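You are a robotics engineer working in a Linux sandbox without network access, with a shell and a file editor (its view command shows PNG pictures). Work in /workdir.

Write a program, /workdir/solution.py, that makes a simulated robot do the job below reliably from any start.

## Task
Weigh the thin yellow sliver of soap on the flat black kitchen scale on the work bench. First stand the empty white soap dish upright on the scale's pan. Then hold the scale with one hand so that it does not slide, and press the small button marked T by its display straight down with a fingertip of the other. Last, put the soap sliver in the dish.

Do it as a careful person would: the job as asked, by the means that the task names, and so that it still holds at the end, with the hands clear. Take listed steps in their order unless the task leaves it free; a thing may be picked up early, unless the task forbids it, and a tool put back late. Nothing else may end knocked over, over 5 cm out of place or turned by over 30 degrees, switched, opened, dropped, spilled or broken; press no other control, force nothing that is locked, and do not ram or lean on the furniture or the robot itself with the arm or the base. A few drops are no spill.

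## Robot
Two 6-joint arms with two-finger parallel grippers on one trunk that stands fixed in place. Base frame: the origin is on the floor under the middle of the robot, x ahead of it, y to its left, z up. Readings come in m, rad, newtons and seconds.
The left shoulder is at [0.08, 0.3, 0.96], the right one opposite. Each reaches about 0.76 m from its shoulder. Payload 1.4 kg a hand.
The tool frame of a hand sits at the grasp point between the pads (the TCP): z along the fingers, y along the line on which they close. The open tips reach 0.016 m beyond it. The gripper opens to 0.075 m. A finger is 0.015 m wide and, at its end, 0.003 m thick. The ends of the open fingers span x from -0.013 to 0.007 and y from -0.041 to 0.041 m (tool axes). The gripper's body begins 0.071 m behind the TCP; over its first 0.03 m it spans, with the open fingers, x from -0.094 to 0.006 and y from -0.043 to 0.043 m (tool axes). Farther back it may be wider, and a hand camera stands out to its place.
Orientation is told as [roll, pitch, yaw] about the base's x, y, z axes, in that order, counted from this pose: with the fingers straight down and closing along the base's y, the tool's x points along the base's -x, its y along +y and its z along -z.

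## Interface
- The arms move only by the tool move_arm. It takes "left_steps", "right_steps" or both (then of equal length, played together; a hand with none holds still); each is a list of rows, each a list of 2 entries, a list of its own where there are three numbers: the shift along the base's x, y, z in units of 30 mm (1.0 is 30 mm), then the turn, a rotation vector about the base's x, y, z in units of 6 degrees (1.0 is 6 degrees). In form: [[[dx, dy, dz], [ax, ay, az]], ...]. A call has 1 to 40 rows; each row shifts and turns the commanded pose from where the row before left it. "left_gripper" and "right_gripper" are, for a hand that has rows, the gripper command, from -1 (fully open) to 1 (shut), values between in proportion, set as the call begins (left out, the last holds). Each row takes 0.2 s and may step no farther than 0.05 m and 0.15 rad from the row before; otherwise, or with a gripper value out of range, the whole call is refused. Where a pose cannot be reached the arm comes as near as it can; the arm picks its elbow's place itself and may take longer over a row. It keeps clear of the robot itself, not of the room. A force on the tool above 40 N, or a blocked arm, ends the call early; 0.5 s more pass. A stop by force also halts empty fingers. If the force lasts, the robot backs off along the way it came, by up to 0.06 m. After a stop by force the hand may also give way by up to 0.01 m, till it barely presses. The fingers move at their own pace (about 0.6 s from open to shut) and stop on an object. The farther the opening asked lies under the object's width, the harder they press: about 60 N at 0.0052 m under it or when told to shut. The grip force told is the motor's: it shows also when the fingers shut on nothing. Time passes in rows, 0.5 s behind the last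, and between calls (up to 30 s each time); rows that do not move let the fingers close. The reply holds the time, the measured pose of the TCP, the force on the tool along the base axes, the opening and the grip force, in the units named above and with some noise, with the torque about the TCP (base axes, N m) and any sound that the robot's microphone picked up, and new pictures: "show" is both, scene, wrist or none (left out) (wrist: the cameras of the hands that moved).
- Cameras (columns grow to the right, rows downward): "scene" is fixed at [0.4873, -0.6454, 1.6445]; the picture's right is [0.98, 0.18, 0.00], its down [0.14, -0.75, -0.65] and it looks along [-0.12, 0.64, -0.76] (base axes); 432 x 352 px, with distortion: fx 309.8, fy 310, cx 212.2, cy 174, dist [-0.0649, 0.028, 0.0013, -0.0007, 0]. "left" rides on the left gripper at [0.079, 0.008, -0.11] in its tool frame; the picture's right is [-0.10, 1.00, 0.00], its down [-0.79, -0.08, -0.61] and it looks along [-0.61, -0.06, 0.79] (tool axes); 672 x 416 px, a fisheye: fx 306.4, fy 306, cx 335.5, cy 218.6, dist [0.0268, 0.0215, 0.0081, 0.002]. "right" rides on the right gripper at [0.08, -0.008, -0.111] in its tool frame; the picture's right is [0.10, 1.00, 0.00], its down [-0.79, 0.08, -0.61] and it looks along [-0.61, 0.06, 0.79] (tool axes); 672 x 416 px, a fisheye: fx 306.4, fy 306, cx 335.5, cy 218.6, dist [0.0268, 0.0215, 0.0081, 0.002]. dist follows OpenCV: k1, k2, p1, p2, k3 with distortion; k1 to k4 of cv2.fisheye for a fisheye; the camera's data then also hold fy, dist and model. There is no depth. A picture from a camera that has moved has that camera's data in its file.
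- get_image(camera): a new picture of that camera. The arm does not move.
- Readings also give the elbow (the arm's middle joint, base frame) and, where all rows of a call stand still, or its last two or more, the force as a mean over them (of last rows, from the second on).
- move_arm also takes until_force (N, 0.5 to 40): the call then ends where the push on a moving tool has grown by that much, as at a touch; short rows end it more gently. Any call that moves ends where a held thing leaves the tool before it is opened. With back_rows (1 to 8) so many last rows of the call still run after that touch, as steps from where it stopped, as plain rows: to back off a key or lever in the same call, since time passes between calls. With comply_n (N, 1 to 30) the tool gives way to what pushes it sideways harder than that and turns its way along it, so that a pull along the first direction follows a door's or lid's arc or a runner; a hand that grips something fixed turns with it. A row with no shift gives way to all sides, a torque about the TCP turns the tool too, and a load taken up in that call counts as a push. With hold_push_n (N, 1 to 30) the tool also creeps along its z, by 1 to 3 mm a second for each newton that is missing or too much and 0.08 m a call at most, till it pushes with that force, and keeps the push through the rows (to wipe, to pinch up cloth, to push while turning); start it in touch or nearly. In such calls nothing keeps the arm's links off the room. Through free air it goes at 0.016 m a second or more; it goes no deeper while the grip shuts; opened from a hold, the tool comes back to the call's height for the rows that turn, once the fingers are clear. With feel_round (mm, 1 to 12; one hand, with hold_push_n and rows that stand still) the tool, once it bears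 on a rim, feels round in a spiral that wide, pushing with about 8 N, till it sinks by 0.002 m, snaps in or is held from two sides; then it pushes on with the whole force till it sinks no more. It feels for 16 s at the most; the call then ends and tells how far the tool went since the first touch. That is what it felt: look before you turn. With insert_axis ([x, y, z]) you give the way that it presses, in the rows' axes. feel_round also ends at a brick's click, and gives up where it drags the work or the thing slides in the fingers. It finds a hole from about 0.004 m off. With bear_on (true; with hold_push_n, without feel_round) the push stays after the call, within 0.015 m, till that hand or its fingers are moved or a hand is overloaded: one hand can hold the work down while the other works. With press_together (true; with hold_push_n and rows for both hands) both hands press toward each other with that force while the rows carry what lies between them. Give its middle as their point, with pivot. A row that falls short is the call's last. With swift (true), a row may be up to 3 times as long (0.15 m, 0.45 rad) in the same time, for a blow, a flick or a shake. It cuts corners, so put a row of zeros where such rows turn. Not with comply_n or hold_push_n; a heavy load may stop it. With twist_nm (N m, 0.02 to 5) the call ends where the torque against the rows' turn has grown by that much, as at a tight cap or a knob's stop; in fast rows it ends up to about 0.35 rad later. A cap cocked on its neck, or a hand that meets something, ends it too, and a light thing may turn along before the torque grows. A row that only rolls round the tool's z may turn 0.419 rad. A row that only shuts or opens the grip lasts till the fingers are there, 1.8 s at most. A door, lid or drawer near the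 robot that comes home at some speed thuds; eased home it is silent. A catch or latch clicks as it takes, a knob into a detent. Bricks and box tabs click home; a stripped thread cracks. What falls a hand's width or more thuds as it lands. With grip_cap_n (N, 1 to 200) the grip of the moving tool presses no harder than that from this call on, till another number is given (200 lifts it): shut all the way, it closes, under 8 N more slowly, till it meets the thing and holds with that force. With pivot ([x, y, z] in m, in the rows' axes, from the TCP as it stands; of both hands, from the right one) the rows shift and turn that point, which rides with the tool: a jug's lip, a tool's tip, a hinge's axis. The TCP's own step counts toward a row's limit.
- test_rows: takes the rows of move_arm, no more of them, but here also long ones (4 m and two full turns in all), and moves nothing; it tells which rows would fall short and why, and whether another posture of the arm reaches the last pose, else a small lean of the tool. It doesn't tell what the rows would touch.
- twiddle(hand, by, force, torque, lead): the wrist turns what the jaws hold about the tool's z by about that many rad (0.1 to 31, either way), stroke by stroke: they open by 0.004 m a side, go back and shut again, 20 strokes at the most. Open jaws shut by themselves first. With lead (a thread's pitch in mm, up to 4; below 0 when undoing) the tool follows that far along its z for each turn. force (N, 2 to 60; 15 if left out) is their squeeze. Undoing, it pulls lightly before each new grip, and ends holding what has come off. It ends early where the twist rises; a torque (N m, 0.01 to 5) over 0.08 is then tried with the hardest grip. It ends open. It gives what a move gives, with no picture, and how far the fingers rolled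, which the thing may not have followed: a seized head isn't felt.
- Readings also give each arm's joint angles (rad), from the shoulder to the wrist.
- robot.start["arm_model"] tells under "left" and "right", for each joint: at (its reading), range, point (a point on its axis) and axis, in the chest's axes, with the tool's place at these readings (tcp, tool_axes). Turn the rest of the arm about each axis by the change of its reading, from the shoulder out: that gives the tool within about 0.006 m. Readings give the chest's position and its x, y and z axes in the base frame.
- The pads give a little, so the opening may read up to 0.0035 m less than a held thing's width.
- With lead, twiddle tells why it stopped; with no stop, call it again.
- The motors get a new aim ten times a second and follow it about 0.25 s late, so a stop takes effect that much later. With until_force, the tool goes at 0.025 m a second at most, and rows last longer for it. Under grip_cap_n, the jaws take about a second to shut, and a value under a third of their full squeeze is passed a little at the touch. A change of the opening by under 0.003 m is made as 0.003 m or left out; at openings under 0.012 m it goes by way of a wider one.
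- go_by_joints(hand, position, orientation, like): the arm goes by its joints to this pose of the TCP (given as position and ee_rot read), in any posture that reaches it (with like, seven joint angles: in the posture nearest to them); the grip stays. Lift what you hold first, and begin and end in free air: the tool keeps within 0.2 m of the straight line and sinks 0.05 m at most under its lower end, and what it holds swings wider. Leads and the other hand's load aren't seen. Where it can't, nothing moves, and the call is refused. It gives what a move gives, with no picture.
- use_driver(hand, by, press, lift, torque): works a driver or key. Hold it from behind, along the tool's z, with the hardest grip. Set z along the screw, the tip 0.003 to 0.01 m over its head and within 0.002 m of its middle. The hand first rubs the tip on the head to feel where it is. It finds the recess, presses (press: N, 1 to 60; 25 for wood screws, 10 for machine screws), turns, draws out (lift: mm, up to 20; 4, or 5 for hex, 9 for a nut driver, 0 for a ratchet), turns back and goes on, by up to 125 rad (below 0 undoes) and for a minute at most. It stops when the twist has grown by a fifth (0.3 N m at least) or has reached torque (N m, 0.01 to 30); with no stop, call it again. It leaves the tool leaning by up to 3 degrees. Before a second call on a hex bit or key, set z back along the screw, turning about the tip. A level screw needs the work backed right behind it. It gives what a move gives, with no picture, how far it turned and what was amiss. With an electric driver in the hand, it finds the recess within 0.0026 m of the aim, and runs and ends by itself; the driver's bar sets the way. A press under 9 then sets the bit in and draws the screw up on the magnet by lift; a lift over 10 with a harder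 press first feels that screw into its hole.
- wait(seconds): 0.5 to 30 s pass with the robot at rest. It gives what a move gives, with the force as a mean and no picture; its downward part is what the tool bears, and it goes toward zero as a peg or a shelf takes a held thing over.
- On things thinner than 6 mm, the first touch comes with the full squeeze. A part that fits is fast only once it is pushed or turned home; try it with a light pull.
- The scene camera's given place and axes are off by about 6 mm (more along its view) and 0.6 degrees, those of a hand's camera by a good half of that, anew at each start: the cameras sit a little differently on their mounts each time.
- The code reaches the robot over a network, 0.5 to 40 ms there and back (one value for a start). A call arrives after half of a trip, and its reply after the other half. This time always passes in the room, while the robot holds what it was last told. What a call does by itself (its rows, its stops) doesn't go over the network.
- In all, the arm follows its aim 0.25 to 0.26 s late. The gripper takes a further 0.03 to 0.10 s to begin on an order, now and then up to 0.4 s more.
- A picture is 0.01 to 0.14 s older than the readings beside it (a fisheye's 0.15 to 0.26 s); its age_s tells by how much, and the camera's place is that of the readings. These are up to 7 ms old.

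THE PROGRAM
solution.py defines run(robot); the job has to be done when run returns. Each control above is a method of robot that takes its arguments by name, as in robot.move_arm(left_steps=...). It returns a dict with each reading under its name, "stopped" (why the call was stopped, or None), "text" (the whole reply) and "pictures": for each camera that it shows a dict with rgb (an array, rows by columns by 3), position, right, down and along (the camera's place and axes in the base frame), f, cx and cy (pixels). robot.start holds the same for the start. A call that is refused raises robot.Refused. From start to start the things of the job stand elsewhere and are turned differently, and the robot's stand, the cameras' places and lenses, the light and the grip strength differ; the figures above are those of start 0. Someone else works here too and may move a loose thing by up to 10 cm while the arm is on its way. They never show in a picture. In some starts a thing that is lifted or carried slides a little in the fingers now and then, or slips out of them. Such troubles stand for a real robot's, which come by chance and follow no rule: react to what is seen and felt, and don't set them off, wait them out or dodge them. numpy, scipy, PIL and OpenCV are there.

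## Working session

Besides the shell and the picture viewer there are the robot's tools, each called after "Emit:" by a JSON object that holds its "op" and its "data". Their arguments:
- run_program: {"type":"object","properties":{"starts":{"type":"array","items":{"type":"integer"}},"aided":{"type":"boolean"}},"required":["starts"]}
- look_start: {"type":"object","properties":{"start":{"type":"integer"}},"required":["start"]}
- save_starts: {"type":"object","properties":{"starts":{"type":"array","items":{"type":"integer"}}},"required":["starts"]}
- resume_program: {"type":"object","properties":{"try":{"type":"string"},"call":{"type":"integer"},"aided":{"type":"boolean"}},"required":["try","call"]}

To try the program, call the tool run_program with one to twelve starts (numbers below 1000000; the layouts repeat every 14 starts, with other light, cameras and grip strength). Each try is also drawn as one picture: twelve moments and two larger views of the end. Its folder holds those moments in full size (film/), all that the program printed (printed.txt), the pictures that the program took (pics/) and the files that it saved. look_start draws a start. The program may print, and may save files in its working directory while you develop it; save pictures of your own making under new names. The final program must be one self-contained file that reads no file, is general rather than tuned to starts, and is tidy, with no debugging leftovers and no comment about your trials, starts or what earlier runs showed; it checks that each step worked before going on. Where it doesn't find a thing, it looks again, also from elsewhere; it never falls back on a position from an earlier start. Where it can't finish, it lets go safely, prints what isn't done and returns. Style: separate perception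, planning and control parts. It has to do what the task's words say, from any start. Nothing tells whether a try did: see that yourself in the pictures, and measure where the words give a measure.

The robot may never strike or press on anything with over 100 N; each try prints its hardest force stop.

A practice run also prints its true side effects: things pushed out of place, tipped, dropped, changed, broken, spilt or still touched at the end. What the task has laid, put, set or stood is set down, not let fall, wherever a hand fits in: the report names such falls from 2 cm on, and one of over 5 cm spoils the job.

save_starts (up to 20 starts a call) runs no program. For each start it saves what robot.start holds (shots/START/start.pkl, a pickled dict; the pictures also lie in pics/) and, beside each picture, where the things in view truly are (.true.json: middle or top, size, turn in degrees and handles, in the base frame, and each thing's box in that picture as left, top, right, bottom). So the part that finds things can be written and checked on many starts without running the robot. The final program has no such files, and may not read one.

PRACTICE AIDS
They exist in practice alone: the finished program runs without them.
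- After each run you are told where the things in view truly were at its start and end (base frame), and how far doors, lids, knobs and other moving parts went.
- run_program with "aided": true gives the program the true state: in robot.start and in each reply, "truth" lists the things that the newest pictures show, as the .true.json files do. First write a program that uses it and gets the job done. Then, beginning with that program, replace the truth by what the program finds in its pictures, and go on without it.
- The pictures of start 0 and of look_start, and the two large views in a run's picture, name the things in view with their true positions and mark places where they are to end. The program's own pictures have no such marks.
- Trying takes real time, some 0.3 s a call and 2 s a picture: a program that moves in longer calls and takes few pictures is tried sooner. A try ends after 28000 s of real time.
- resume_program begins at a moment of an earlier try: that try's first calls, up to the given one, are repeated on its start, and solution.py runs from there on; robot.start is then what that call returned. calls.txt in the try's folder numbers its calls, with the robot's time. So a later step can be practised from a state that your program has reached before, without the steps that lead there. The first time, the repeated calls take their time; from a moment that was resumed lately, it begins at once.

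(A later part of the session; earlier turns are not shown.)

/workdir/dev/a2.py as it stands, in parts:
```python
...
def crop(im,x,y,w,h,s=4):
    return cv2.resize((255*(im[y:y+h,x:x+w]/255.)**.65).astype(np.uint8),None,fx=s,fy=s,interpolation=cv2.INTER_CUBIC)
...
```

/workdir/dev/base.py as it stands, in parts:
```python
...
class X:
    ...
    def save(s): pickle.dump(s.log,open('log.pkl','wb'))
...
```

View /tmp/mid.png

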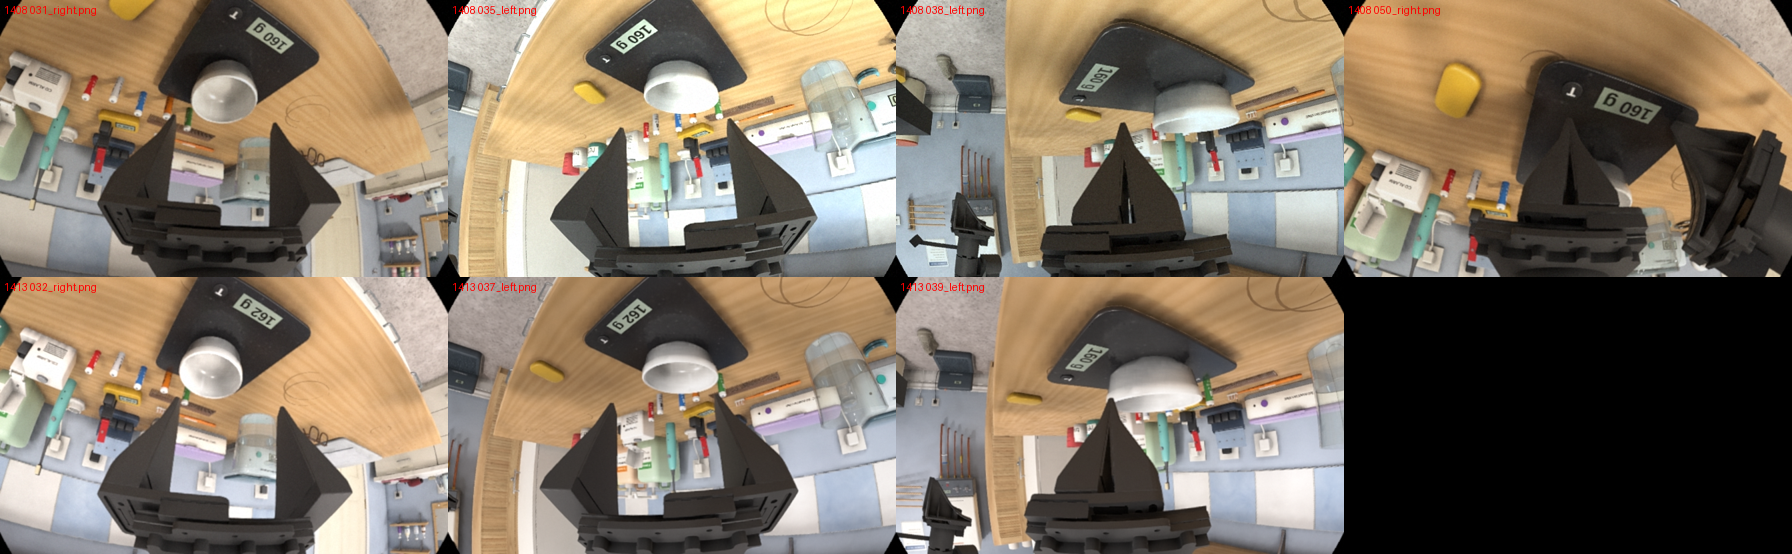

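Emit:
{"op": "run_program", "data": {"starts": [20731,31857,42963,54089,65211,76337,87459,98583,109707,120829,131951,143078]}}

```text
start 20731: the program ran to its end; ended at 137 s after 88 calls; force stops 0; side effects: none; picture: runs/020_start20731/film.png
truly, at the start (base frame, m): soap dish middle [0.5, 0.258, 0.883], turned 4.0 degrees; kitchen scale pan top [0.491, -0.016, 0.878], turned -85.0 degrees; kitchen scale middle [0.473, -0.018, 0.869], turned -85.0 degrees; kitchen scale tare button middle [0.392, -0.081, 0.879], slid to -0.0 (shut 0.0, open 0.002); soap sliver middle [0.556, -0.245, 0.866], turned 58.0 degrees; soap dish top [0.5, 0.258, 0.865], turned 4.0 degrees; rechargeable battery middle [0.67, -0.22, 0.885], turned 90.0 degrees; rechargeable battery middle [0.65, -0.17, 0.885], turned 90.0 degrees; carbon monoxide alarm middle [0.701, -0.331, 0.899], turned -100.0 degrees; alarm test button middle [0.703, -0.312, 0.937], slid to -0.0 (shut 0.0, open 0.003); pegs drawer middle [0.532, 0.62, 0.665], slid to 0.0 (shut 0.0, open 0.35); refill pot middle [0.68, -0.46, 0.9], turned 90.0 degrees; rechargeable battery middle [0.67, -0.12, 0.885], turned 90.0 degrees; rechargeable battery middle [0.65, -0.07, 0.885], turned 90.0 degrees; travel pot middle [0.66, -0.545, 0.892], turned 90.0 degrees; folded glasses middle [0.66, 0.39, 0.881], turned -98.0 degrees
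truly, at the end (base frame, m): soap dish middle [0.493, -0.016, 0.901], turned 33.0 degrees; kitchen scale pan top [0.491, -0.016, 0.878], turned -85.0 degrees; kitchen scale middle [0.473, -0.018, 0.869], turned -85.0 degrees; kitchen scale tare button middle [0.392, -0.081, 0.879], slid to -0.0 (shut 0.0, open 0.002); soap sliver middle [0.493, -0.014, 0.888], turned 35.0 degrees; soap dish top [0.493, -0.016, 0.883], turned 33.0 degrees; folded glasses middle [0.66, 0.39, 0.881], turned -98.0 degrees
truly, parts that move: kitchen scale tare button slides from 0 (shut) to 2 (open) mm: -0 at the start, -0 to 2 on the way, -0 at the end; alarm test button slides from 0 (shut) to 3 (open) mm: -0 at the start, -0 to -0 on the way, -0 at the end; pegs drawer slides from 0 (shut) to 350 (open) mm: 0 at the start, 0 to 0 on the way, 0 at the end; ultrasonic start button slides from 0 (shut) to 3 (open) mm: -0 at the start, -0 to -0 on the way, -0 at the end; dental drawer slides from 0 (shut) to 350 (open) mm: 0 at the start, 0 to 0 on the way, 0 at the end; alarm battery contact slides from 0 (shut) to 2 (open) mm: -0 at the start, -0 to -0 on the way, -0 at the end; alarm battery cover turns from 0 (shut) to 165 (open) degrees: 165 at the start, 165 to 165 on the way, 165 at the end; teal toothbrush button slides from 0 (shut) to 3 (open) mm: -0 at the start, -0 to -0 on the way, -0 at the end
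Done: the soap lies in the dish on the tared scale.

start 31857: the program ran to its end; ended at 139 s after 90 calls; force stops 0; side effects: none; picture: runs/020_start31857/film.png
truly, at the start (base frame, m): soap dish middle [0.362, 0.23, 0.883], turned -161.0 degrees; kitchen scale pan top [0.488, -0.02, 0.878], turned -90.0 degrees; kitchen scale middle [0.47, -0.02, 0.869], turned -90.0 degrees; kitchen scale tare button middle [0.384, -0.075, 0.879], slid to -0.0 (shut 0.0, open 0.002); soap sliver middle [0.42, -0.251, 0.866], turned -115.0 degrees; soap dish top [0.362, 0.23, 0.865], turned -161.0 degrees; folded glasses middle [0.61, 0.39, 0.881], turned -98.0 degrees; measuring jug middle [0.65, 0.2, 0.932], turned -170.0 degrees; gum shield middle [0.713, 0.306, 0.867], turned 110.0 degrees; silver bangle middle [0.72, 0.4, 0.865], turned 90.0 degrees; ultrasonic start button middle [0.797, 0.32, 0.91], slid to -0.0 (shut 0.0, open 0.003); rechargeable battery middle [0.6, -0.17, 0.885], turned 90.0 degrees; rechargeable battery middle [0.62, -0.22, 0.885], turned 90.0 degrees; rechargeable battery middle [0.62, -0.02, 0.885], turned 90.0 degrees; carbon monoxide alarm middle [0.651, -0.331, 0.899], turned -100.0 degrees; alarm test button middle [0.653, -0.312, 0.937], slid to -0.0 (shut 0.0, open 0.003)
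truly, at the end (base frame, m): soap dish middle [0.492, -0.021, 0.901], turned -149.0 degrees; kitchen scale pan top [0.488, -0.02, 0.878], turned -90.0 degrees; kitchen scale middle [0.47, -0.02, 0.869], turned -90.0 degrees; kitchen scale tare button middle [0.384, -0.075, 0.879], slid to -0.0 (shut 0.0, open 0.002); soap sliver middle [0.495, -0.021, 0.888], turned -149.0 degrees; soap dish top [0.492, -0.021, 0.883], turned -149.0 degrees; folded glasses middle [0.61, 0.39, 0.881], turned -98.0 degrees; refill pot middle [0.63, -0.46, 0.9], turned 90.0 degrees; travel pot middle [0.61, -0.545, 0.892], turned 90.0 degrees; alarm test button middle [0.653, -0.312, 0.937], slid to -0.0 (shut 0.0, open 0.003); carbon monoxide alarm middle [0.651, -0.331, 0.899], turned -100.0 degrees
truly, parts that move: kitchen scale tare button slides from 0 (shut) to 2 (open) mm: -0 at the start, -0 to 2 on the way, -0 at the end; ultrasonic start button slides from 0 (shut) to 3 (open) mm: -0 at the start, -0 to -0 on the way, -0 at the end; alarm test button slides from 0 (shut) to 3 (open) mm: -0 at the start, -0 to -0 on the way, -0 at the end; dental drawer slides from 0 (shut) to 350 (open) mm: 0 at the start, 0 to 0 on the way, 0 at the end; alarm battery contact slides from 0 (shut) to 2 (open) mm: -0 at the start, -0 to -0 on the way, -0 at the end; alarm battery cover turns from 0 (shut) to 165 (open) degrees: 165 at the start, 165 to 165 on the way, 165 at the end; tester contact slides from 0 (shut) to 2 (open) mm: -0 at the start, -0 to -0 on the way, -0 at the end
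Done: the soap lies in the dish on the tared scale.

start 42963: the program ran to its end; ended at 136 s after 86 calls; force stops 0; side effects: none; picture: runs/020_start42963/film.png
truly, at the start (base frame, m): soap dish middle [0.5, 0.258, 0.883], turned 4.0 degrees; kitchen scale pan top [0.491, -0.016, 0.878], turned -85.0 degrees; kitchen scale middle [0.473, -0.018, 0.869], turned -85.0 degrees; kitchen scale tare button middle [0.392, -0.081, 0.879], slid to -0.0 (shut 0.0, open 0.002); soap sliver middle [0.556, -0.245, 0.866], turned 58.0 degrees; soap dish top [0.5, 0.258, 0.865], turned 4.0 degrees; folded glasses middle [0.66, 0.39, 0.881], turned -98.0 degrees; rechargeable battery middle [0.67, -0.22, 0.885], turned 90.0 degrees; rechargeable battery middle [0.65, -0.17, 0.885], turned 90.0 degrees; carbon monoxide alarm middle [0.701, -0.331, 0.899], turned -100.0 degrees; alarm test button middle [0.703, -0.312, 0.937], slid to -0.0 (shut 0.0, open 0.003); refill pot middle [0.68, -0.46, 0.9], turned 90.0 degrees; rechargeable battery middle [0.67, -0.12, 0.885], turned 90.0 degrees; measuring jug middle [0.7, 0.2, 0.932], turned -170.0 degrees; rechargeable battery middle [0.65, -0.07, 0.885], turned 90.0 degrees; travel pot middle [0.66, -0.545, 0.892], turned 90.0 degrees
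truly, at the end (base frame, m): soap dish middle [0.492, -0.019, 0.901], turned 31.0 degrees; kitchen scale pan top [0.491, -0.016, 0.878], turned -85.0 degrees; kitchen scale middle [0.473, -0.018, 0.869], turned -85.0 degrees; kitchen scale tare button middle [0.392, -0.081, 0.879], slid to -0.0 (shut 0.0, open 0.002); soap sliver middle [0.493, -0.019, 0.888], turned 31.0 degrees; soap dish top [0.492, -0.019, 0.883], turned 31.0 degrees; folded glasses middle [0.66, 0.39, 0.881], turned -98.0 degrees
truly, parts that move: kitchen scale tare button slides from 0 (shut) to 2 (open) mm: -0 at the start, -0 to 2 on the way, -0 at the end; alarm test button slides from 0 (shut) to 3 (open) mm: -0 at the start, -0 to -0 on the way, -0 at the end; ultrasonic start button slides from 0 (shut) to 3 (open) mm: -0 at the start, -0 to -0 on the way, -0 at the end; dental drawer slides from 0 (shut) to 350 (open) mm: 0 at the start, 0 to 0 on the way, 0 at the end; alarm battery contact slides from 0 (shut) to 2 (open) mm: -0 at the start, -0 to -0 on the way, -0 at the end; alarm battery cover turns from 0 (shut) to 165 (open) degrees: 165 at the start, 165 to 165 on the way, 165 at the end; teal toothbrush button slides from 0 (shut) to 3 (open) mm: -0 at the start, -0 to -0 on the way, -0 at the end; tester contact slides from 0 (shut) to 2 (open) mm: -0 at the start, -0 to -0 on the way, -0 at the end
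Done: the soap lies in the dish on the tared scale.

start 54089: the program ran to its end; ended at 137 s after 85 calls; force stops 0; side effects: none; picture: runs/020_start54089/film.png
truly, at the start (base frame, m): soap dish middle [0.362, 0.23, 0.883], turned -161.0 degrees; kitchen scale pan top [0.488, -0.02, 0.878], turned -90.0 degrees; kitchen scale middle [0.47, -0.02, 0.869], turned -90.0 degrees; kitchen scale tare button middle [0.384, -0.075, 0.879], slid to -0.0 (shut 0.0, open 0.002); soap sliver middle [0.42, -0.251, 0.866], turned -115.0 degrees; soap dish top [0.362, 0.23, 0.865], turned -161.0 degrees; folded glasses middle [0.61, 0.39, 0.881], turned -98.0 degrees; measuring jug middle [0.65, 0.2, 0.932], turned -170.0 degrees; gum shield middle [0.713, 0.306, 0.867], turned 110.0 degrees; silver bangle middle [0.72, 0.4, 0.865], turned 90.0 degrees; ultrasonic start button middle [0.797, 0.32, 0.91], slid to -0.0 (shut 0.0, open 0.003); rechargeable battery middle [0.6, -0.17, 0.885], turned 90.0 degrees; rechargeable battery middle [0.62, -0.22, 0.885], turned 90.0 degrees; rechargeable battery middle [0.62, -0.02, 0.885], turned 90.0 degrees; carbon monoxide alarm middle [0.651, -0.331, 0.899], turned -100.0 degrees; alarm test button middle [0.653, -0.312, 0.937], slid to -0.0 (shut 0.0, open 0.003)
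truly, at the end (base frame, m): soap dish middle [0.49, -0.023, 0.901], turned -150.0 degrees; kitchen scale pan top [0.488, -0.02, 0.878], turned -90.0 degrees; kitchen scale middle [0.47, -0.02, 0.869], turned -90.0 degrees; kitchen scale tare button middle [0.384, -0.075, 0.879], slid to -0.0 (shut 0.0, open 0.002); soap sliver middle [0.491, -0.023, 0.888], turned -149.0 degrees; soap dish top [0.49, -0.023, 0.883], turned -150.0 degrees; folded glasses middle [0.61, 0.39, 0.881], turned -98.0 degrees; refill pot middle [0.63, -0.46, 0.9], turned 90.0 degrees; travel pot middle [0.61, -0.545, 0.892], turned 90.0 degrees; alarm test button middle [0.653, -0.312, 0.937], slid to -0.0 (shut 0.0, open 0.003); carbon monoxide alarm middle [0.651, -0.331, 0.899], turned -100.0 degrees
truly, parts that move: kitchen scale tare button slides from 0 (shut) to 2 (open) mm: -0 at the start, -0 to 2 on the way, -0 at the end; ultrasonic start button slides from 0 (shut) to 3 (open) mm: -0 at the start, -0 to -0 on the way, -0 at the end; alarm test button slides from 0 (shut) to 3 (open) mm: -0 at the start, -0 to -0 on the way, -0 at the end; dental drawer slides from 0 (shut) to 350 (open) mm: 0 at the start, 0 to 0 on the way, 0 at the end; alarm battery contact slides from 0 (shut) to 2 (open) mm: -0 at the start, -0 to -0 on the way, -0 at the end; alarm battery cover turns from 0 (shut) to 165 (open) degrees: 165 at the start, 165 to 165 on the way, 165 at the end
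Done: the soap lies in the dish on the tared scale.

start 65211: the program ran to its end; ended at 143 s after 87 calls; force stops 0; side effects: none; picture: runs/020_start65211/film.png
truly, at the start (base frame, m): soap dish middle [0.445, 0.207, 0.883], turned 138.0 degrees; kitchen scale pan top [0.588, -0.07, 0.878], turned -90.0 degrees; kitchen scale middle [0.57, -0.07, 0.869], turned -90.0 degrees; kitchen scale tare button middle [0.484, -0.125, 0.879], slid to -0.0 (shut 0.0, open 0.002); soap sliver middle [0.453, -0.283, 0.866], turned 164.0 degrees; soap dish top [0.445, 0.207, 0.865], turned 138.0 degrees; rechargeable battery middle [0.7, -0.22, 0.885], turned 90.0 degrees; rechargeable battery middle [0.72, -0.27, 0.885], turned 90.0 degrees; rechargeable battery middle [0.72, -0.17, 0.885], turned 90.0 degrees; rechargeable battery middle [0.7, -0.12, 0.885], turned 90.0 degrees; carbon monoxide alarm middle [0.751, -0.381, 0.899], turned -100.0 degrees; alarm test button middle [0.753, -0.362, 0.937], slid to -0.0 (shut 0.0, open 0.003); dental drawer middle [0.582, -0.05, 0.665], slid to 0.0 (shut 0.0, open 0.35); refill pot middle [0.73, -0.51, 0.9], turned 90.0 degrees; folded glasses middle [0.71, 0.34, 0.881], turned -98.0 degrees; rechargeable battery middle [0.72, -0.07, 0.885], turned 90.0 degrees
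truly, at the end (base frame, m): soap dish middle [0.589, -0.074, 0.901], turned 29.0 degrees; kitchen scale pan top [0.588, -0.07, 0.878], turned -90.0 degrees; kitchen scale middle [0.57, -0.07, 0.869], turned -90.0 degrees; kitchen scale tare button middle [0.484, -0.125, 0.879], slid to -0.0 (shut 0.0, open 0.002); soap sliver middle [0.587, -0.075, 0.888], turned -147.0 degrees; soap dish top [0.589, -0.074, 0.883], turned 29.0 degrees
truly, parts that move: kitchen scale tare button slides from 0 (shut) to 2 (open) mm: -0 at the start, -0 to 2 on the way, -0 at the end; alarm test button slides from 0 (shut) to 3 (open) mm: -0 at the start, -0 to -0 on the way, -0 at the end; dental drawer slides from 0 (shut) to 350 (open) mm: 0 at the start, 0 to 0 on the way, 0 at the end; ultrasonic start button slides from 0 (shut) to 3 (open) mm: -0 at the start, -0 to -0 on the way, -0 at the end; alarm battery contact slides from 0 (shut) to 2 (open) mm: -0 at the start, -0 to -0 on the way, -0 at the end; alarm battery cover turns from 0 (shut) to 165 (open) degrees: 165 at the start, 165 to 165 on the way, 165 at the end
Done: the soap lies in the dish on the tared scale.

start 76337: the program ran to its end; ended at 136 s after 87 calls; force stops 0; side effects: none; picture: runs/020_start76337/film.png
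truly, at the start (base frame, m): soap dish middle [0.458, 0.232, 0.883], turned -23.0 degrees; kitchen scale pan top [0.503, -0.071, 0.878], turned -78.0 degrees; kitchen scale middle [0.485, -0.075, 0.869], turned -78.0 degrees; kitchen scale tare button middle [0.413, -0.147, 0.879], slid to -0.0 (shut 0.0, open 0.002); soap sliver middle [0.46, -0.292, 0.866], turned -106.0 degrees; soap dish top [0.458, 0.232, 0.865], turned -23.0 degrees; rechargeable battery middle [0.65, -0.22, 0.885], turned 90.0 degrees; rechargeable battery middle [0.67, -0.27, 0.885], turned 90.0 degrees; rechargeable battery middle [0.67, -0.17, 0.885], turned 90.0 degrees; rechargeable battery middle [0.65, -0.12, 0.885], turned 90.0 degrees; carbon monoxide alarm middle [0.701, -0.381, 0.899], turned -100.0 degrees; alarm test button middle [0.703, -0.362, 0.937], slid to -0.0 (shut 0.0, open 0.003); folded glasses middle [0.66, 0.34, 0.881], turned -98.0 degrees; refill pot middle [0.68, -0.51, 0.9], turned 90.0 degrees; rechargeable battery middle [0.67, -0.07, 0.885], turned 90.0 degrees; dental drawer middle [0.532, -0.05, 0.665], slid to 0.0 (shut 0.0, open 0.35)
truly, at the end (base frame, m): soap dish middle [0.504, -0.073, 0.901], turned 22.0 degrees; kitchen scale pan top [0.503, -0.071, 0.878], turned -78.0 degrees; kitchen scale middle [0.485, -0.075, 0.869], turned -78.0 degrees; kitchen scale tare button middle [0.413, -0.147, 0.879], slid to -0.0 (shut 0.0, open 0.002); soap sliver middle [0.504, -0.072, 0.888], turned -164.0 degrees; soap dish top [0.504, -0.073, 0.883], turned 22.0 degrees; folded glasses middle [0.66, 0.34, 0.881], turned -98.0 degrees
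truly, parts that move: kitchen scale tare button slides from 0 (shut) to 2 (open) mm: -0 at the start, -0 to 2 on the way, -0 at the end; alarm test button slides from 0 (shut) to 3 (open) mm: -0 at the start, -0 to -0 on the way, -0 at the end; dental drawer slides from 0 (shut) to 350 (open) mm: 0 at the start, 0 to 0 on the way, 0 at the end; ultrasonic start button slides from 0 (shut) to 3 (open) mm: -0 at the start, -0 to -0 on the way, -0 at the end; alarm battery contact slides from 0 (shut) to 2 (open) mm: -0 at the start, -0 to -0 on the way, -0 at the end; alarm battery cover turns from 0 (shut) to 165 (open) degrees: 165 at the start, 165 to 165 on the way, 165 at the end
Done: the soap lies in the dish on the tared scale.

start 87459: the program ran to its end; ended at 139 s after 82 calls; force stops 0; side effects: none; picture: runs/020_start87459/film.png
truly, at the start (base frame, m): soap dish middle [0.459, 0.213, 0.883], turned -54.0 degrees; kitchen scale pan top [0.561, 0.0, 0.878], turned -79.0 degrees; kitchen scale middle [0.543, -0.004, 0.869], turned -79.0 degrees; kitchen scale tare button middle [0.469, -0.075, 0.879], slid to -0.0 (shut 0.0, open 0.002); soap sliver middle [0.529, -0.315, 0.866], turned -110.0 degrees; soap dish top [0.459, 0.213, 0.865], turned -54.0 degrees; rechargeable battery middle [0.7, -0.17, 0.885], turned 90.0 degrees; rechargeable battery middle [0.72, -0.22, 0.885], turned 90.0 degrees; carbon monoxide alarm middle [0.751, -0.331, 0.899], turned -100.0 degrees; alarm test button middle [0.753, -0.312, 0.937], slid to -0.0 (shut 0.0, open 0.003); refill pot middle [0.73, -0.46, 0.9], turned 90.0 degrees; rechargeable battery middle [0.72, -0.12, 0.885], turned 90.0 degrees; rechargeable battery middle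 [0.7, -0.07, 0.885], turned 90.0 degrees; travel pot middle [0.71, -0.545, 0.892], turned 90.0 degrees; folded glasses middle [0.71, 0.39, 0.881], turned -98.0 degrees; dental drawer middle [0.582, 0.0, 0.665], slid to 0.0 (shut 0.0, open 0.35)
truly, at the end (base frame, m): soap dish middle [0.56, -0.001, 0.901], turned -148.0 degrees; kitchen scale pan top [0.561, 0.0, 0.878], turned -79.0 degrees; kitchen scale middle [0.543, -0.004, 0.869], turned -79.0 degrees; kitchen scale tare button middle [0.469, -0.075, 0.879], slid to -0.0 (shut 0.0, open 0.002); soap sliver middle [0.558, -0.004, 0.888], turned -146.0 degrees; soap dish top [0.56, -0.001, 0.883], turned -148.0 degrees
truly, parts that move: kitchen scale tare button slides from 0 (shut) to 2 (open) mm: -0 at the start, -0 to 2 on the way, -0 at the end; alarm test button slides from 0 (shut) to 3 (open) mm: -0 at the start, -0 to -0 on the way, -0 at the end; dental drawer slides from 0 (shut) to 350 (open) mm: 0 at the start, 0 to 0 on the way, 0 at the end; alarm battery contact slides from 0 (shut) to 2 (open) mm: -0 at the start, -0 to -0 on the way, -0 at the end; alarm battery cover turns from 0 (shut) to 165 (open) degrees: 165 at the start, 165 to 165 on the way, 165 at the end
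Done: the soap lies in the dish on the tared scale.

start 98583: the program ran to its end; ended at 139 s after 91 calls; force stops 0; side effects: none; picture: runs/020_start98583/film.png
truly, at the start (base frame, m): soap dish middle [0.458, 0.232, 0.883], turned -23.0 degrees; kitchen scale pan top [0.503, -0.071, 0.878], turned -78.0 degrees; kitchen scale middle [0.485, -0.075, 0.869], turned -78.0 degrees; kitchen scale tare button middle [0.413, -0.147, 0.879], slid to -0.0 (shut 0.0, open 0.002); soap sliver middle [0.46, -0.292, 0.866], turned -106.0 degrees; soap dish top [0.458, 0.232, 0.865], turned -23.0 degrees; rechargeable battery middle [0.65, -0.22, 0.885], turned 90.0 degrees; rechargeable battery middle [0.67, -0.27, 0.885], turned 90.0 degrees; rechargeable battery middle [0.67, -0.17, 0.885], turned 90.0 degrees; rechargeable battery middle [0.65, -0.12, 0.885], turned 90.0 degrees; carbon monoxide alarm middle [0.701, -0.381, 0.899], turned -100.0 degrees; alarm test button middle [0.703, -0.362, 0.937], slid to -0.0 (shut 0.0, open 0.003); folded glasses middle [0.66, 0.34, 0.881], turned -98.0 degrees; refill pot middle [0.68, -0.51, 0.9], turned 90.0 degrees; rechargeable battery middle [0.67, -0.07, 0.885], turned 90.0 degrees; dental drawer middle [0.532, -0.05, 0.665], slid to 0.0 (shut 0.0, open 0.35)
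truly, at the end (base frame, m): soap dish middle [0.503, -0.073, 0.901], turned 20.0 degrees; kitchen scale pan top [0.503, -0.071, 0.878], turned -78.0 degrees; kitchen scale middle [0.485, -0.075, 0.869], turned -78.0 degrees; kitchen scale tare button middle [0.413, -0.147, 0.879], slid to -0.0 (shut 0.0, open 0.002); soap sliver middle [0.506, -0.071, 0.888], turned -158.0 degrees; soap dish top [0.503, -0.073, 0.883], turned 20.0 degrees; folded glasses middle [0.66, 0.34, 0.881], turned -98.0 degrees
truly, parts that move: kitchen scale tare button slides from 0 (shut) to 2 (open) mm: -0 at the start, -0 to 2 on the way, -0 at the end; alarm test button slides from 0 (shut) to 3 (open) mm: -0 at the start, -0 to -0 on the way, -0 at the end; dental drawer slides from 0 (shut) to 350 (open) mm: 0 at the start, 0 to 0 on the way, 0 at the end; ultrasonic start button slides from 0 (shut) to 3 (open) mm: -0 at the start, -0 to -0 on the way, -0 at the end; alarm battery contact slides from 0 (shut) to 2 (open) mm: -0 at the start, -0 to -0 on the way, -0 at the end; alarm battery cover turns from 0 (shut) to 165 (open) degrees: 165 at the start, 165 to 165 on the way, 165 at the end
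Done: the soap lies in the dish on the tared scale.

start 109707: the program ran to its end; ended at 173 s after 105 calls; force stops 0; side effects: none; picture: runs/020_start109707/film.png
truly, at the start (base frame, m): soap dish middle [0.415, 0.151, 0.883], turned 45.0 degrees; kitchen scale pan top [0.515, -0.06, 0.878], turned -103.0 degrees; kitchen scale middle [0.497, -0.056, 0.869], turned -103.0 degrees; kitchen scale tare button middle [0.401, -0.09, 0.879], slid to -0.0 (shut 0.0, open 0.002); soap sliver middle [0.45, -0.33, 0.866], turned 51.0 degrees; soap dish top [0.415, 0.151, 0.865], turned 45.0 degrees; folded glasses middle [0.66, 0.34, 0.881], turned -98.0 degrees; rechargeable battery middle [0.65, -0.22, 0.885], turned 90.0 degrees; rechargeable battery middle [0.67, -0.27, 0.885], turned 90.0 degrees; rechargeable battery middle [0.67, -0.17, 0.885], turned 90.0 degrees; rechargeable battery middle [0.65, -0.12, 0.885], turned 90.0 degrees; carbon monoxide alarm middle [0.701, -0.381, 0.899], turned -100.0 degrees; alarm test button middle [0.703, -0.362, 0.937], slid to -0.0 (shut 0.0, open 0.003); measuring jug middle [0.7, 0.15, 0.932], turned -170.0 degrees; refill pot middle [0.68, -0.51, 0.9], turned 90.0 degrees; rechargeable battery middle [0.67, -0.07, 0.885], turned 90.0 degrees
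truly, at the end (base frame, m): soap dish middle [0.511, -0.057, 0.901], turned 32.0 degrees; kitchen scale pan top [0.515, -0.06, 0.878], turned -103.0 degrees; kitchen scale middle [0.497, -0.056, 0.869], turned -103.0 degrees; kitchen scale tare button middle [0.401, -0.09, 0.879], slid to -0.0 (shut 0.0, open 0.002); soap sliver middle [0.513, -0.057, 0.888], turned 32.0 degrees; soap dish top [0.511, -0.057, 0.883], turned 32.0 degrees; folded glasses middle [0.66, 0.34, 0.881], turned -98.0 degrees
truly, parts that move: kitchen scale tare button slides from 0 (shut) to 2 (open) mm: -0 at the start, -0 to 2 on the way, -0 at the end; alarm test button slides from 0 (shut) to 3 (open) mm: -0 at the start, -0 to -0 on the way, -0 at the end; dental drawer slides from 0 (shut) to 350 (open) mm: 0 at the start, 0 to 0 on the way, 0 at the end; alarm battery contact slides from 0 (shut) to 2 (open) mm: -0 at the start, -0 to -0 on the way, -0 at the end; alarm battery cover turns from 0 (shut) to 165 (open) degrees: 165 at the start, 165 to 165 on the way, 165 at the end
Trouble: stopped in row 10 (left hand): the held thing left the tool; the commanded pose is now the measured one
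Done: the soap lies in the dish on the tared scale.

start 120829: the program ran to its end; ended at 137 s after 90 calls; force stops 0; side effects: none; picture: runs/020_start120829/film.png
truly, at the start (base frame, m): soap dish middle [0.458, 0.232, 0.883], turned -23.0 degrees; kitchen scale pan top [0.503, -0.071, 0.878], turned -78.0 degrees; kitchen scale middle [0.485, -0.075, 0.869], turned -78.0 degrees; kitchen scale tare button middle [0.413, -0.147, 0.879], slid to -0.0 (shut 0.0, open 0.002); soap sliver middle [0.46, -0.292, 0.866], turned -106.0 degrees; soap dish top [0.458, 0.232, 0.865], turned -23.0 degrees; rechargeable battery middle [0.65, -0.22, 0.885], turned 90.0 degrees; rechargeable battery middle [0.67, -0.27, 0.885], turned 90.0 degrees; rechargeable battery middle [0.67, -0.17, 0.885], turned 90.0 degrees; carbon monoxide alarm middle [0.701, -0.381, 0.899], turned -100.0 degrees; rechargeable battery middle [0.65, -0.12, 0.885], turned 90.0 degrees; alarm test button middle [0.703, -0.362, 0.937], slid to -0.0 (shut 0.0, open 0.003); folded glasses middle [0.66, 0.34, 0.881], turned -98.0 degrees; refill pot middle [0.68, -0.51, 0.9], turned 90.0 degrees; rechargeable battery middle [0.67, -0.07, 0.885], turned 90.0 degrees; dental drawer middle [0.532, -0.05, 0.665], slid to 0.0 (shut 0.0, open 0.35)
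truly, at the end (base frame, m): soap dish middle [0.505, -0.072, 0.901], turned 23.0 degrees; kitchen scale pan top [0.503, -0.071, 0.878], turned -78.0 degrees; kitchen scale middle [0.485, -0.075, 0.869], turned -78.0 degrees; kitchen scale tare button middle [0.413, -0.147, 0.879], slid to -0.0 (shut 0.0, open 0.002); soap sliver middle [0.506, -0.07, 0.888], turned -164.0 degrees; soap dish top [0.505, -0.072, 0.883], turned 23.0 degrees; folded glasses middle [0.66, 0.34, 0.881], turned -98.0 degrees
truly, parts that move: kitchen scale tare button slides from 0 (shut) to 2 (open) mm: -0 at the start, -0 to 2 on the way, -0 at the end; alarm test button slides from 0 (shut) to 3 (open) mm: -0 at the start, -0 to -0 on the way, -0 at the end; dental drawer slides from 0 (shut) to 350 (open) mm: 0 at the start, 0 to 0 on the way, 0 at the end; ultrasonic start button slides from 0 (shut) to 3 (open) mm: -0 at the start, -0 to -0 on the way, -0 at the end; alarm battery contact slides from 0 (shut) to 2 (open) mm: -0 at the start, -0 to -0 on the way, -0 at the end; alarm battery cover turns from 0 (shut) to 165 (open) degrees: 165 at the start, 165 to 165 on the way, 165 at the end
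Done: the soap lies in the dish on the tared scale.

start 131951: the program ran to its end; ended at 145 s after 91 calls; force stops 0; side effects: none; picture: runs/020_start131951/film.png
truly, at the start (base frame, m): soap dish middle [0.459, 0.213, 0.883], turned -54.0 degrees; kitchen scale pan top [0.561, 0.0, 0.878], turned -79.0 degrees; kitchen scale middle [0.543, -0.004, 0.869], turned -79.0 degrees; kitchen scale tare button middle [0.469, -0.075, 0.879], slid to -0.0 (shut 0.0, open 0.002); soap sliver middle [0.529, -0.315, 0.866], turned -110.0 degrees; soap dish top [0.459, 0.213, 0.865], turned -54.0 degrees; rechargeable battery middle [0.7, -0.17, 0.885], turned 90.0 degrees; rechargeable battery middle [0.72, -0.22, 0.885], turned 90.0 degrees; carbon monoxide alarm middle [0.751, -0.331, 0.899], turned -100.0 degrees; alarm test button middle [0.753, -0.312, 0.937], slid to -0.0 (shut 0.0, open 0.003); rechargeable battery middle [0.72, -0.12, 0.885], turned 90.0 degrees; refill pot middle [0.73, -0.46, 0.9], turned 90.0 degrees; rechargeable battery middle [0.7, -0.07, 0.885], turned 90.0 degrees; travel pot middle [0.71, -0.545, 0.892], turned 90.0 degrees; folded glasses middle [0.71, 0.39, 0.881], turned -98.0 degrees; dental drawer middle [0.582, 0.0, 0.665], slid to 0.0 (shut 0.0, open 0.35)
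truly, at the end (base frame, m): soap dish middle [0.531, -0.007, 0.901], turned -149.0 degrees; kitchen scale pan top [0.561, 0.0, 0.878], turned -79.0 degrees; kitchen scale middle [0.543, -0.004, 0.869], turned -79.0 degrees; kitchen scale tare button middle [0.469, -0.075, 0.879], slid to -0.0 (shut 0.0, open 0.002); soap sliver middle [0.531, -0.004, 0.888], turned -149.0 degrees; soap dish top [0.531, -0.007, 0.883], turned -149.0 degrees
truly, parts that move: kitchen scale tare button slides from 0 (shut) to 2 (open) mm: -0 at the start, -0 to 2 on the way, -0 at the end; alarm test button slides from 0 (shut) to 3 (open) mm: -0 at the start, -0 to -0 on the way, -0 at the end; dental drawer slides from 0 (shut) to 350 (open) mm: 0 at the start, 0 to 0 on the way, 0 at the end; alarm battery contact slides from 0 (shut) to 2 (open) mm: -0 at the start, -0 to -0 on the way, -0 at the end; alarm battery cover turns from 0 (shut) to 165 (open) degrees: 165 at the start, 165 to 165 on the way, 165 at the end
Done: the soap lies in the dish on the tared scale.

start 143078: the program ran to its end; ended at 137 s after 83 calls; force stops 0; side effects: none; picture: runs/020_start143078/film.png
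truly, at the start (base frame, m): soap dish middle [0.464, 0.206, 0.883], turned 7.0 degrees; kitchen scale pan top [0.588, -0.02, 0.878], turned -90.0 degrees; kitchen scale middle [0.57, -0.02, 0.869], turned -90.0 degrees; kitchen scale tare button middle [0.484, -0.075, 0.879], slid to -0.0 (shut 0.0, open 0.002); soap sliver middle [0.425, -0.257, 0.866], turned -139.0 degrees; soap dish top [0.464, 0.206, 0.865], turned 7.0 degrees; folded glasses middle [0.71, 0.39, 0.881], turned -98.0 degrees; measuring jug middle [0.75, 0.2, 0.932], turned -170.0 degrees; dental drawer middle [0.582, 0.0, 0.665], slid to 0.0 (shut 0.0, open 0.35); gum shield middle [0.813, 0.306, 0.867], turned 110.0 degrees; rechargeable battery middle [0.7, -0.17, 0.885], turned 90.0 degrees; rechargeable battery middle [0.72, -0.22, 0.885], turned 90.0 degrees; pegs drawer middle [0.582, 0.62, 0.665], slid to 0.0 (shut 0.0, open 0.35); silver bangle middle [0.82, 0.4, 0.865], turned 90.0 degrees; carbon monoxide alarm middle [0.751, -0.331, 0.899], turned -100.0 degrees
truly, at the end (base frame, m): soap dish middle [0.593, -0.025, 0.901], turned 25.0 degrees; kitchen scale pan top [0.588, -0.02, 0.878], turned -90.0 degrees; kitchen scale middle [0.57, -0.02, 0.869], turned -90.0 degrees; kitchen scale tare button middle [0.484, -0.075, 0.879], slid to -0.0 (shut 0.0, open 0.002); soap sliver middle [0.593, -0.028, 0.888], turned -159.0 degrees; soap dish top [0.593, -0.025, 0.883], turned 25.0 degrees
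truly, parts that move: kitchen scale tare button slides from 0 (shut) to 2 (open) mm: -0 at the start, -0 to 2 on the way, -0 at the end; dental drawer slides from 0 (shut) to 350 (open) mm: 0 at the start, 0 to 0 on the way, 0 at the end; pegs drawer slides from 0 (shut) to 350 (open) mm: 0 at the start, 0 to 0 on the way, 0 at the end; alarm test button slides from 0 (shut) to 3 (open) mm: -0 at the start, -0 to -0 on the way, -0 at the end
Done: the soap lies in the dish on the tared scale.
```

```bash
cd /workdir; python3 - <<'E'
from PIL import Image, ImageDraw
import glob
ds=sorted(glob.glob('runs/018_*')+glob.glob('runs/019_*')+glob.glob('runs/020_*'))
print(len(ds))
W=Image.new('RGB',(6*300,5*240))
for i,d in enumerate(ds):
    f=sorted(glob.glob(d+'/pics/*.png'))[-1]
    im=Image.open(f).convert('RGB').crop((190,0,490,240))
    ImageDraw.Draw(im).text((4,4),d.split('start')[-1],fill=(255,0,0))
    W.paste(im,((i%6)*300,(i//6)*240))
W.save('/tmp/all_end.png')
E
grep -H Trouble runs/01[89]_*/printed.txt runs/020_*/printed.txt; grep -L "^Done" runs/01[89]_*/printed.txt runs/020_*/printed.txt; for d in runs/01[89]_* runs/020_*; do cmp -s $d/solution.py solution.py || echo differs $d; done
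```

```text
26
runs/019_start1410/printed.txt:Trouble: stopped in row 5 (right hand): the held thing left the tool; the commanded pose is now the measured one
runs/019_start1411/printed.txt:Trouble: the scale or the dish was moved
runs/019_start1411/printed.txt:Trouble: stopped in row 6 (right hand): the held thing left the tool; the commanded pose is now the measured one
runs/019_start1411/printed.txt:Trouble: stopped in row 9 (right hand): the held thing left the tool; the commanded pose is now the measured one
runs/020_start109707/printed.txt:Trouble: stopped in row 10 (left hand): the held thing left the tool; the commanded pose is now the measured one
```

View /tmp/all_end.png

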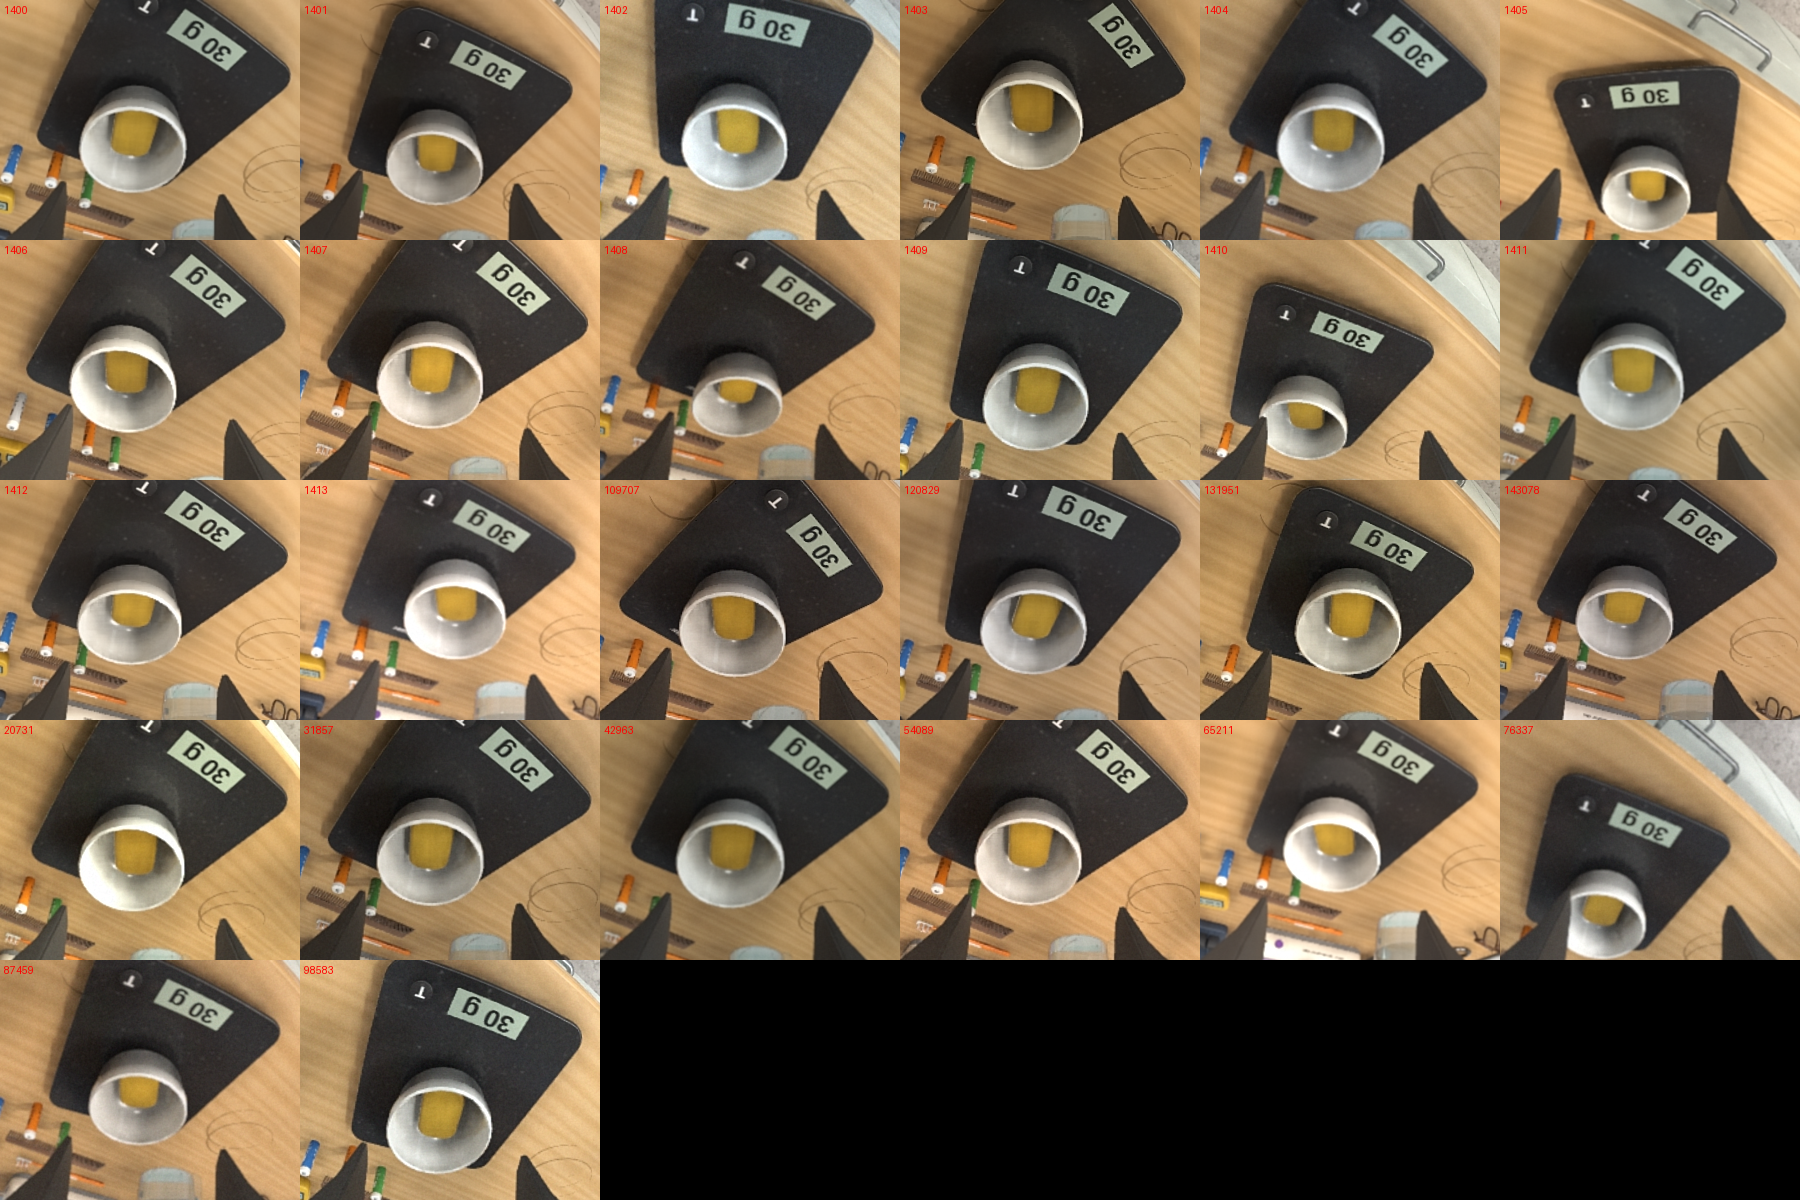

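View /workdir/runs/020_start109707/film.png

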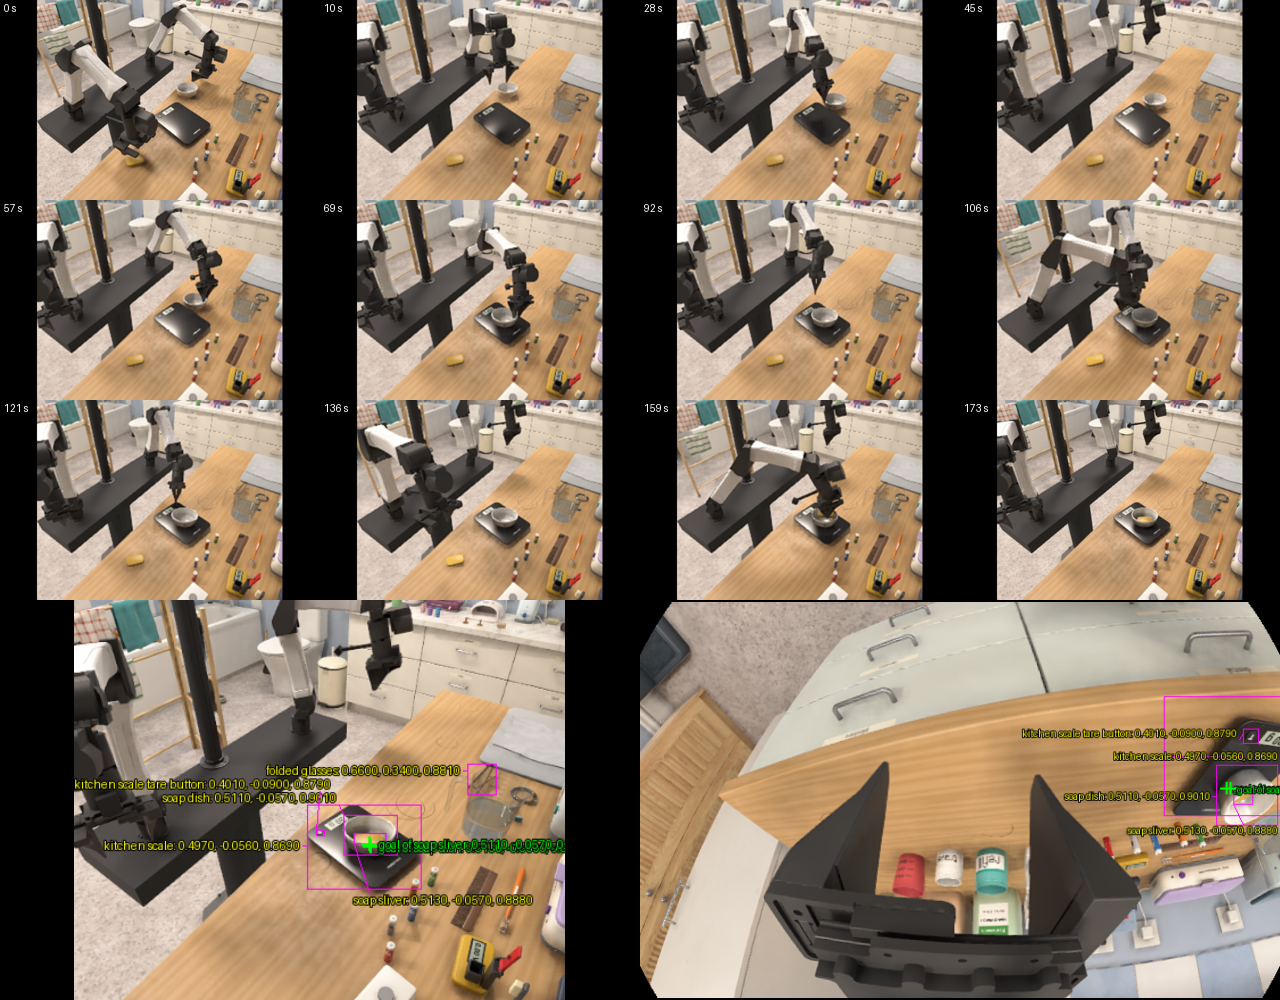

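```bash
cd /workdir; python3 - <<'E'
from PIL import Image, ImageDraw
fs=['runs/019_start1410/pics/103_right.png','runs/019_start1411/pics/135_right.png','runs/019_start1411/pics/161_right.png']
W=Image.new('RGB',(3*560,347))
for i,f in enumerate(fs):
    im=Image.open(f).convert('RGB').resize((560,347)); ImageDraw.Draw(im).text((4,4),f[9:],fill=(255,0,0)); W.paste(im,(i*560,0))
W.save('/tmp/slips.png')
E
python3 -m py_compile solution.py && echo ok; grep -n -i -E "open\(|truth|pickle|imwrite|\.save" solution.py; rm -rf __pycache__
```

```text
ok
```

View /tmp/slips.png

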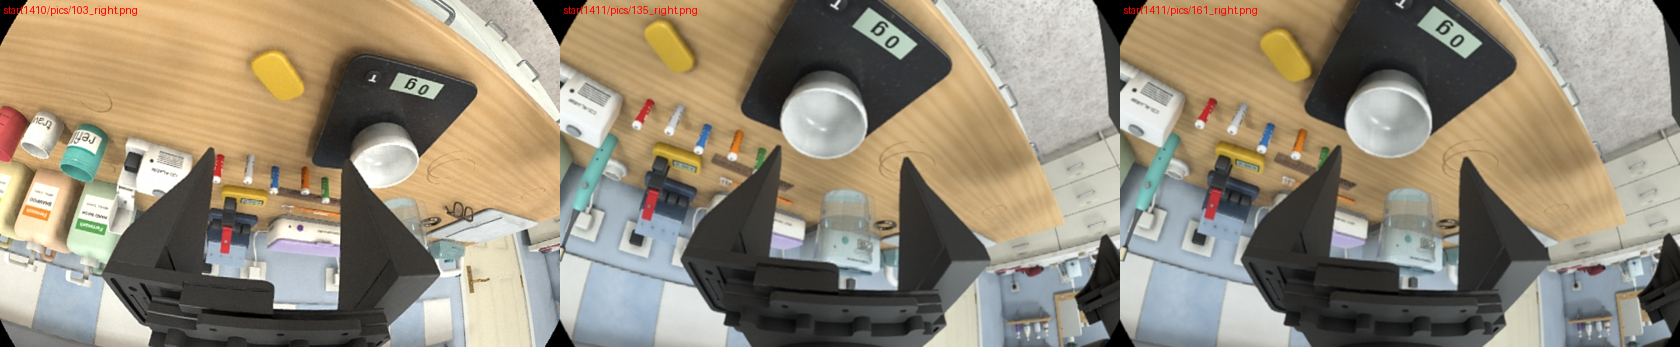

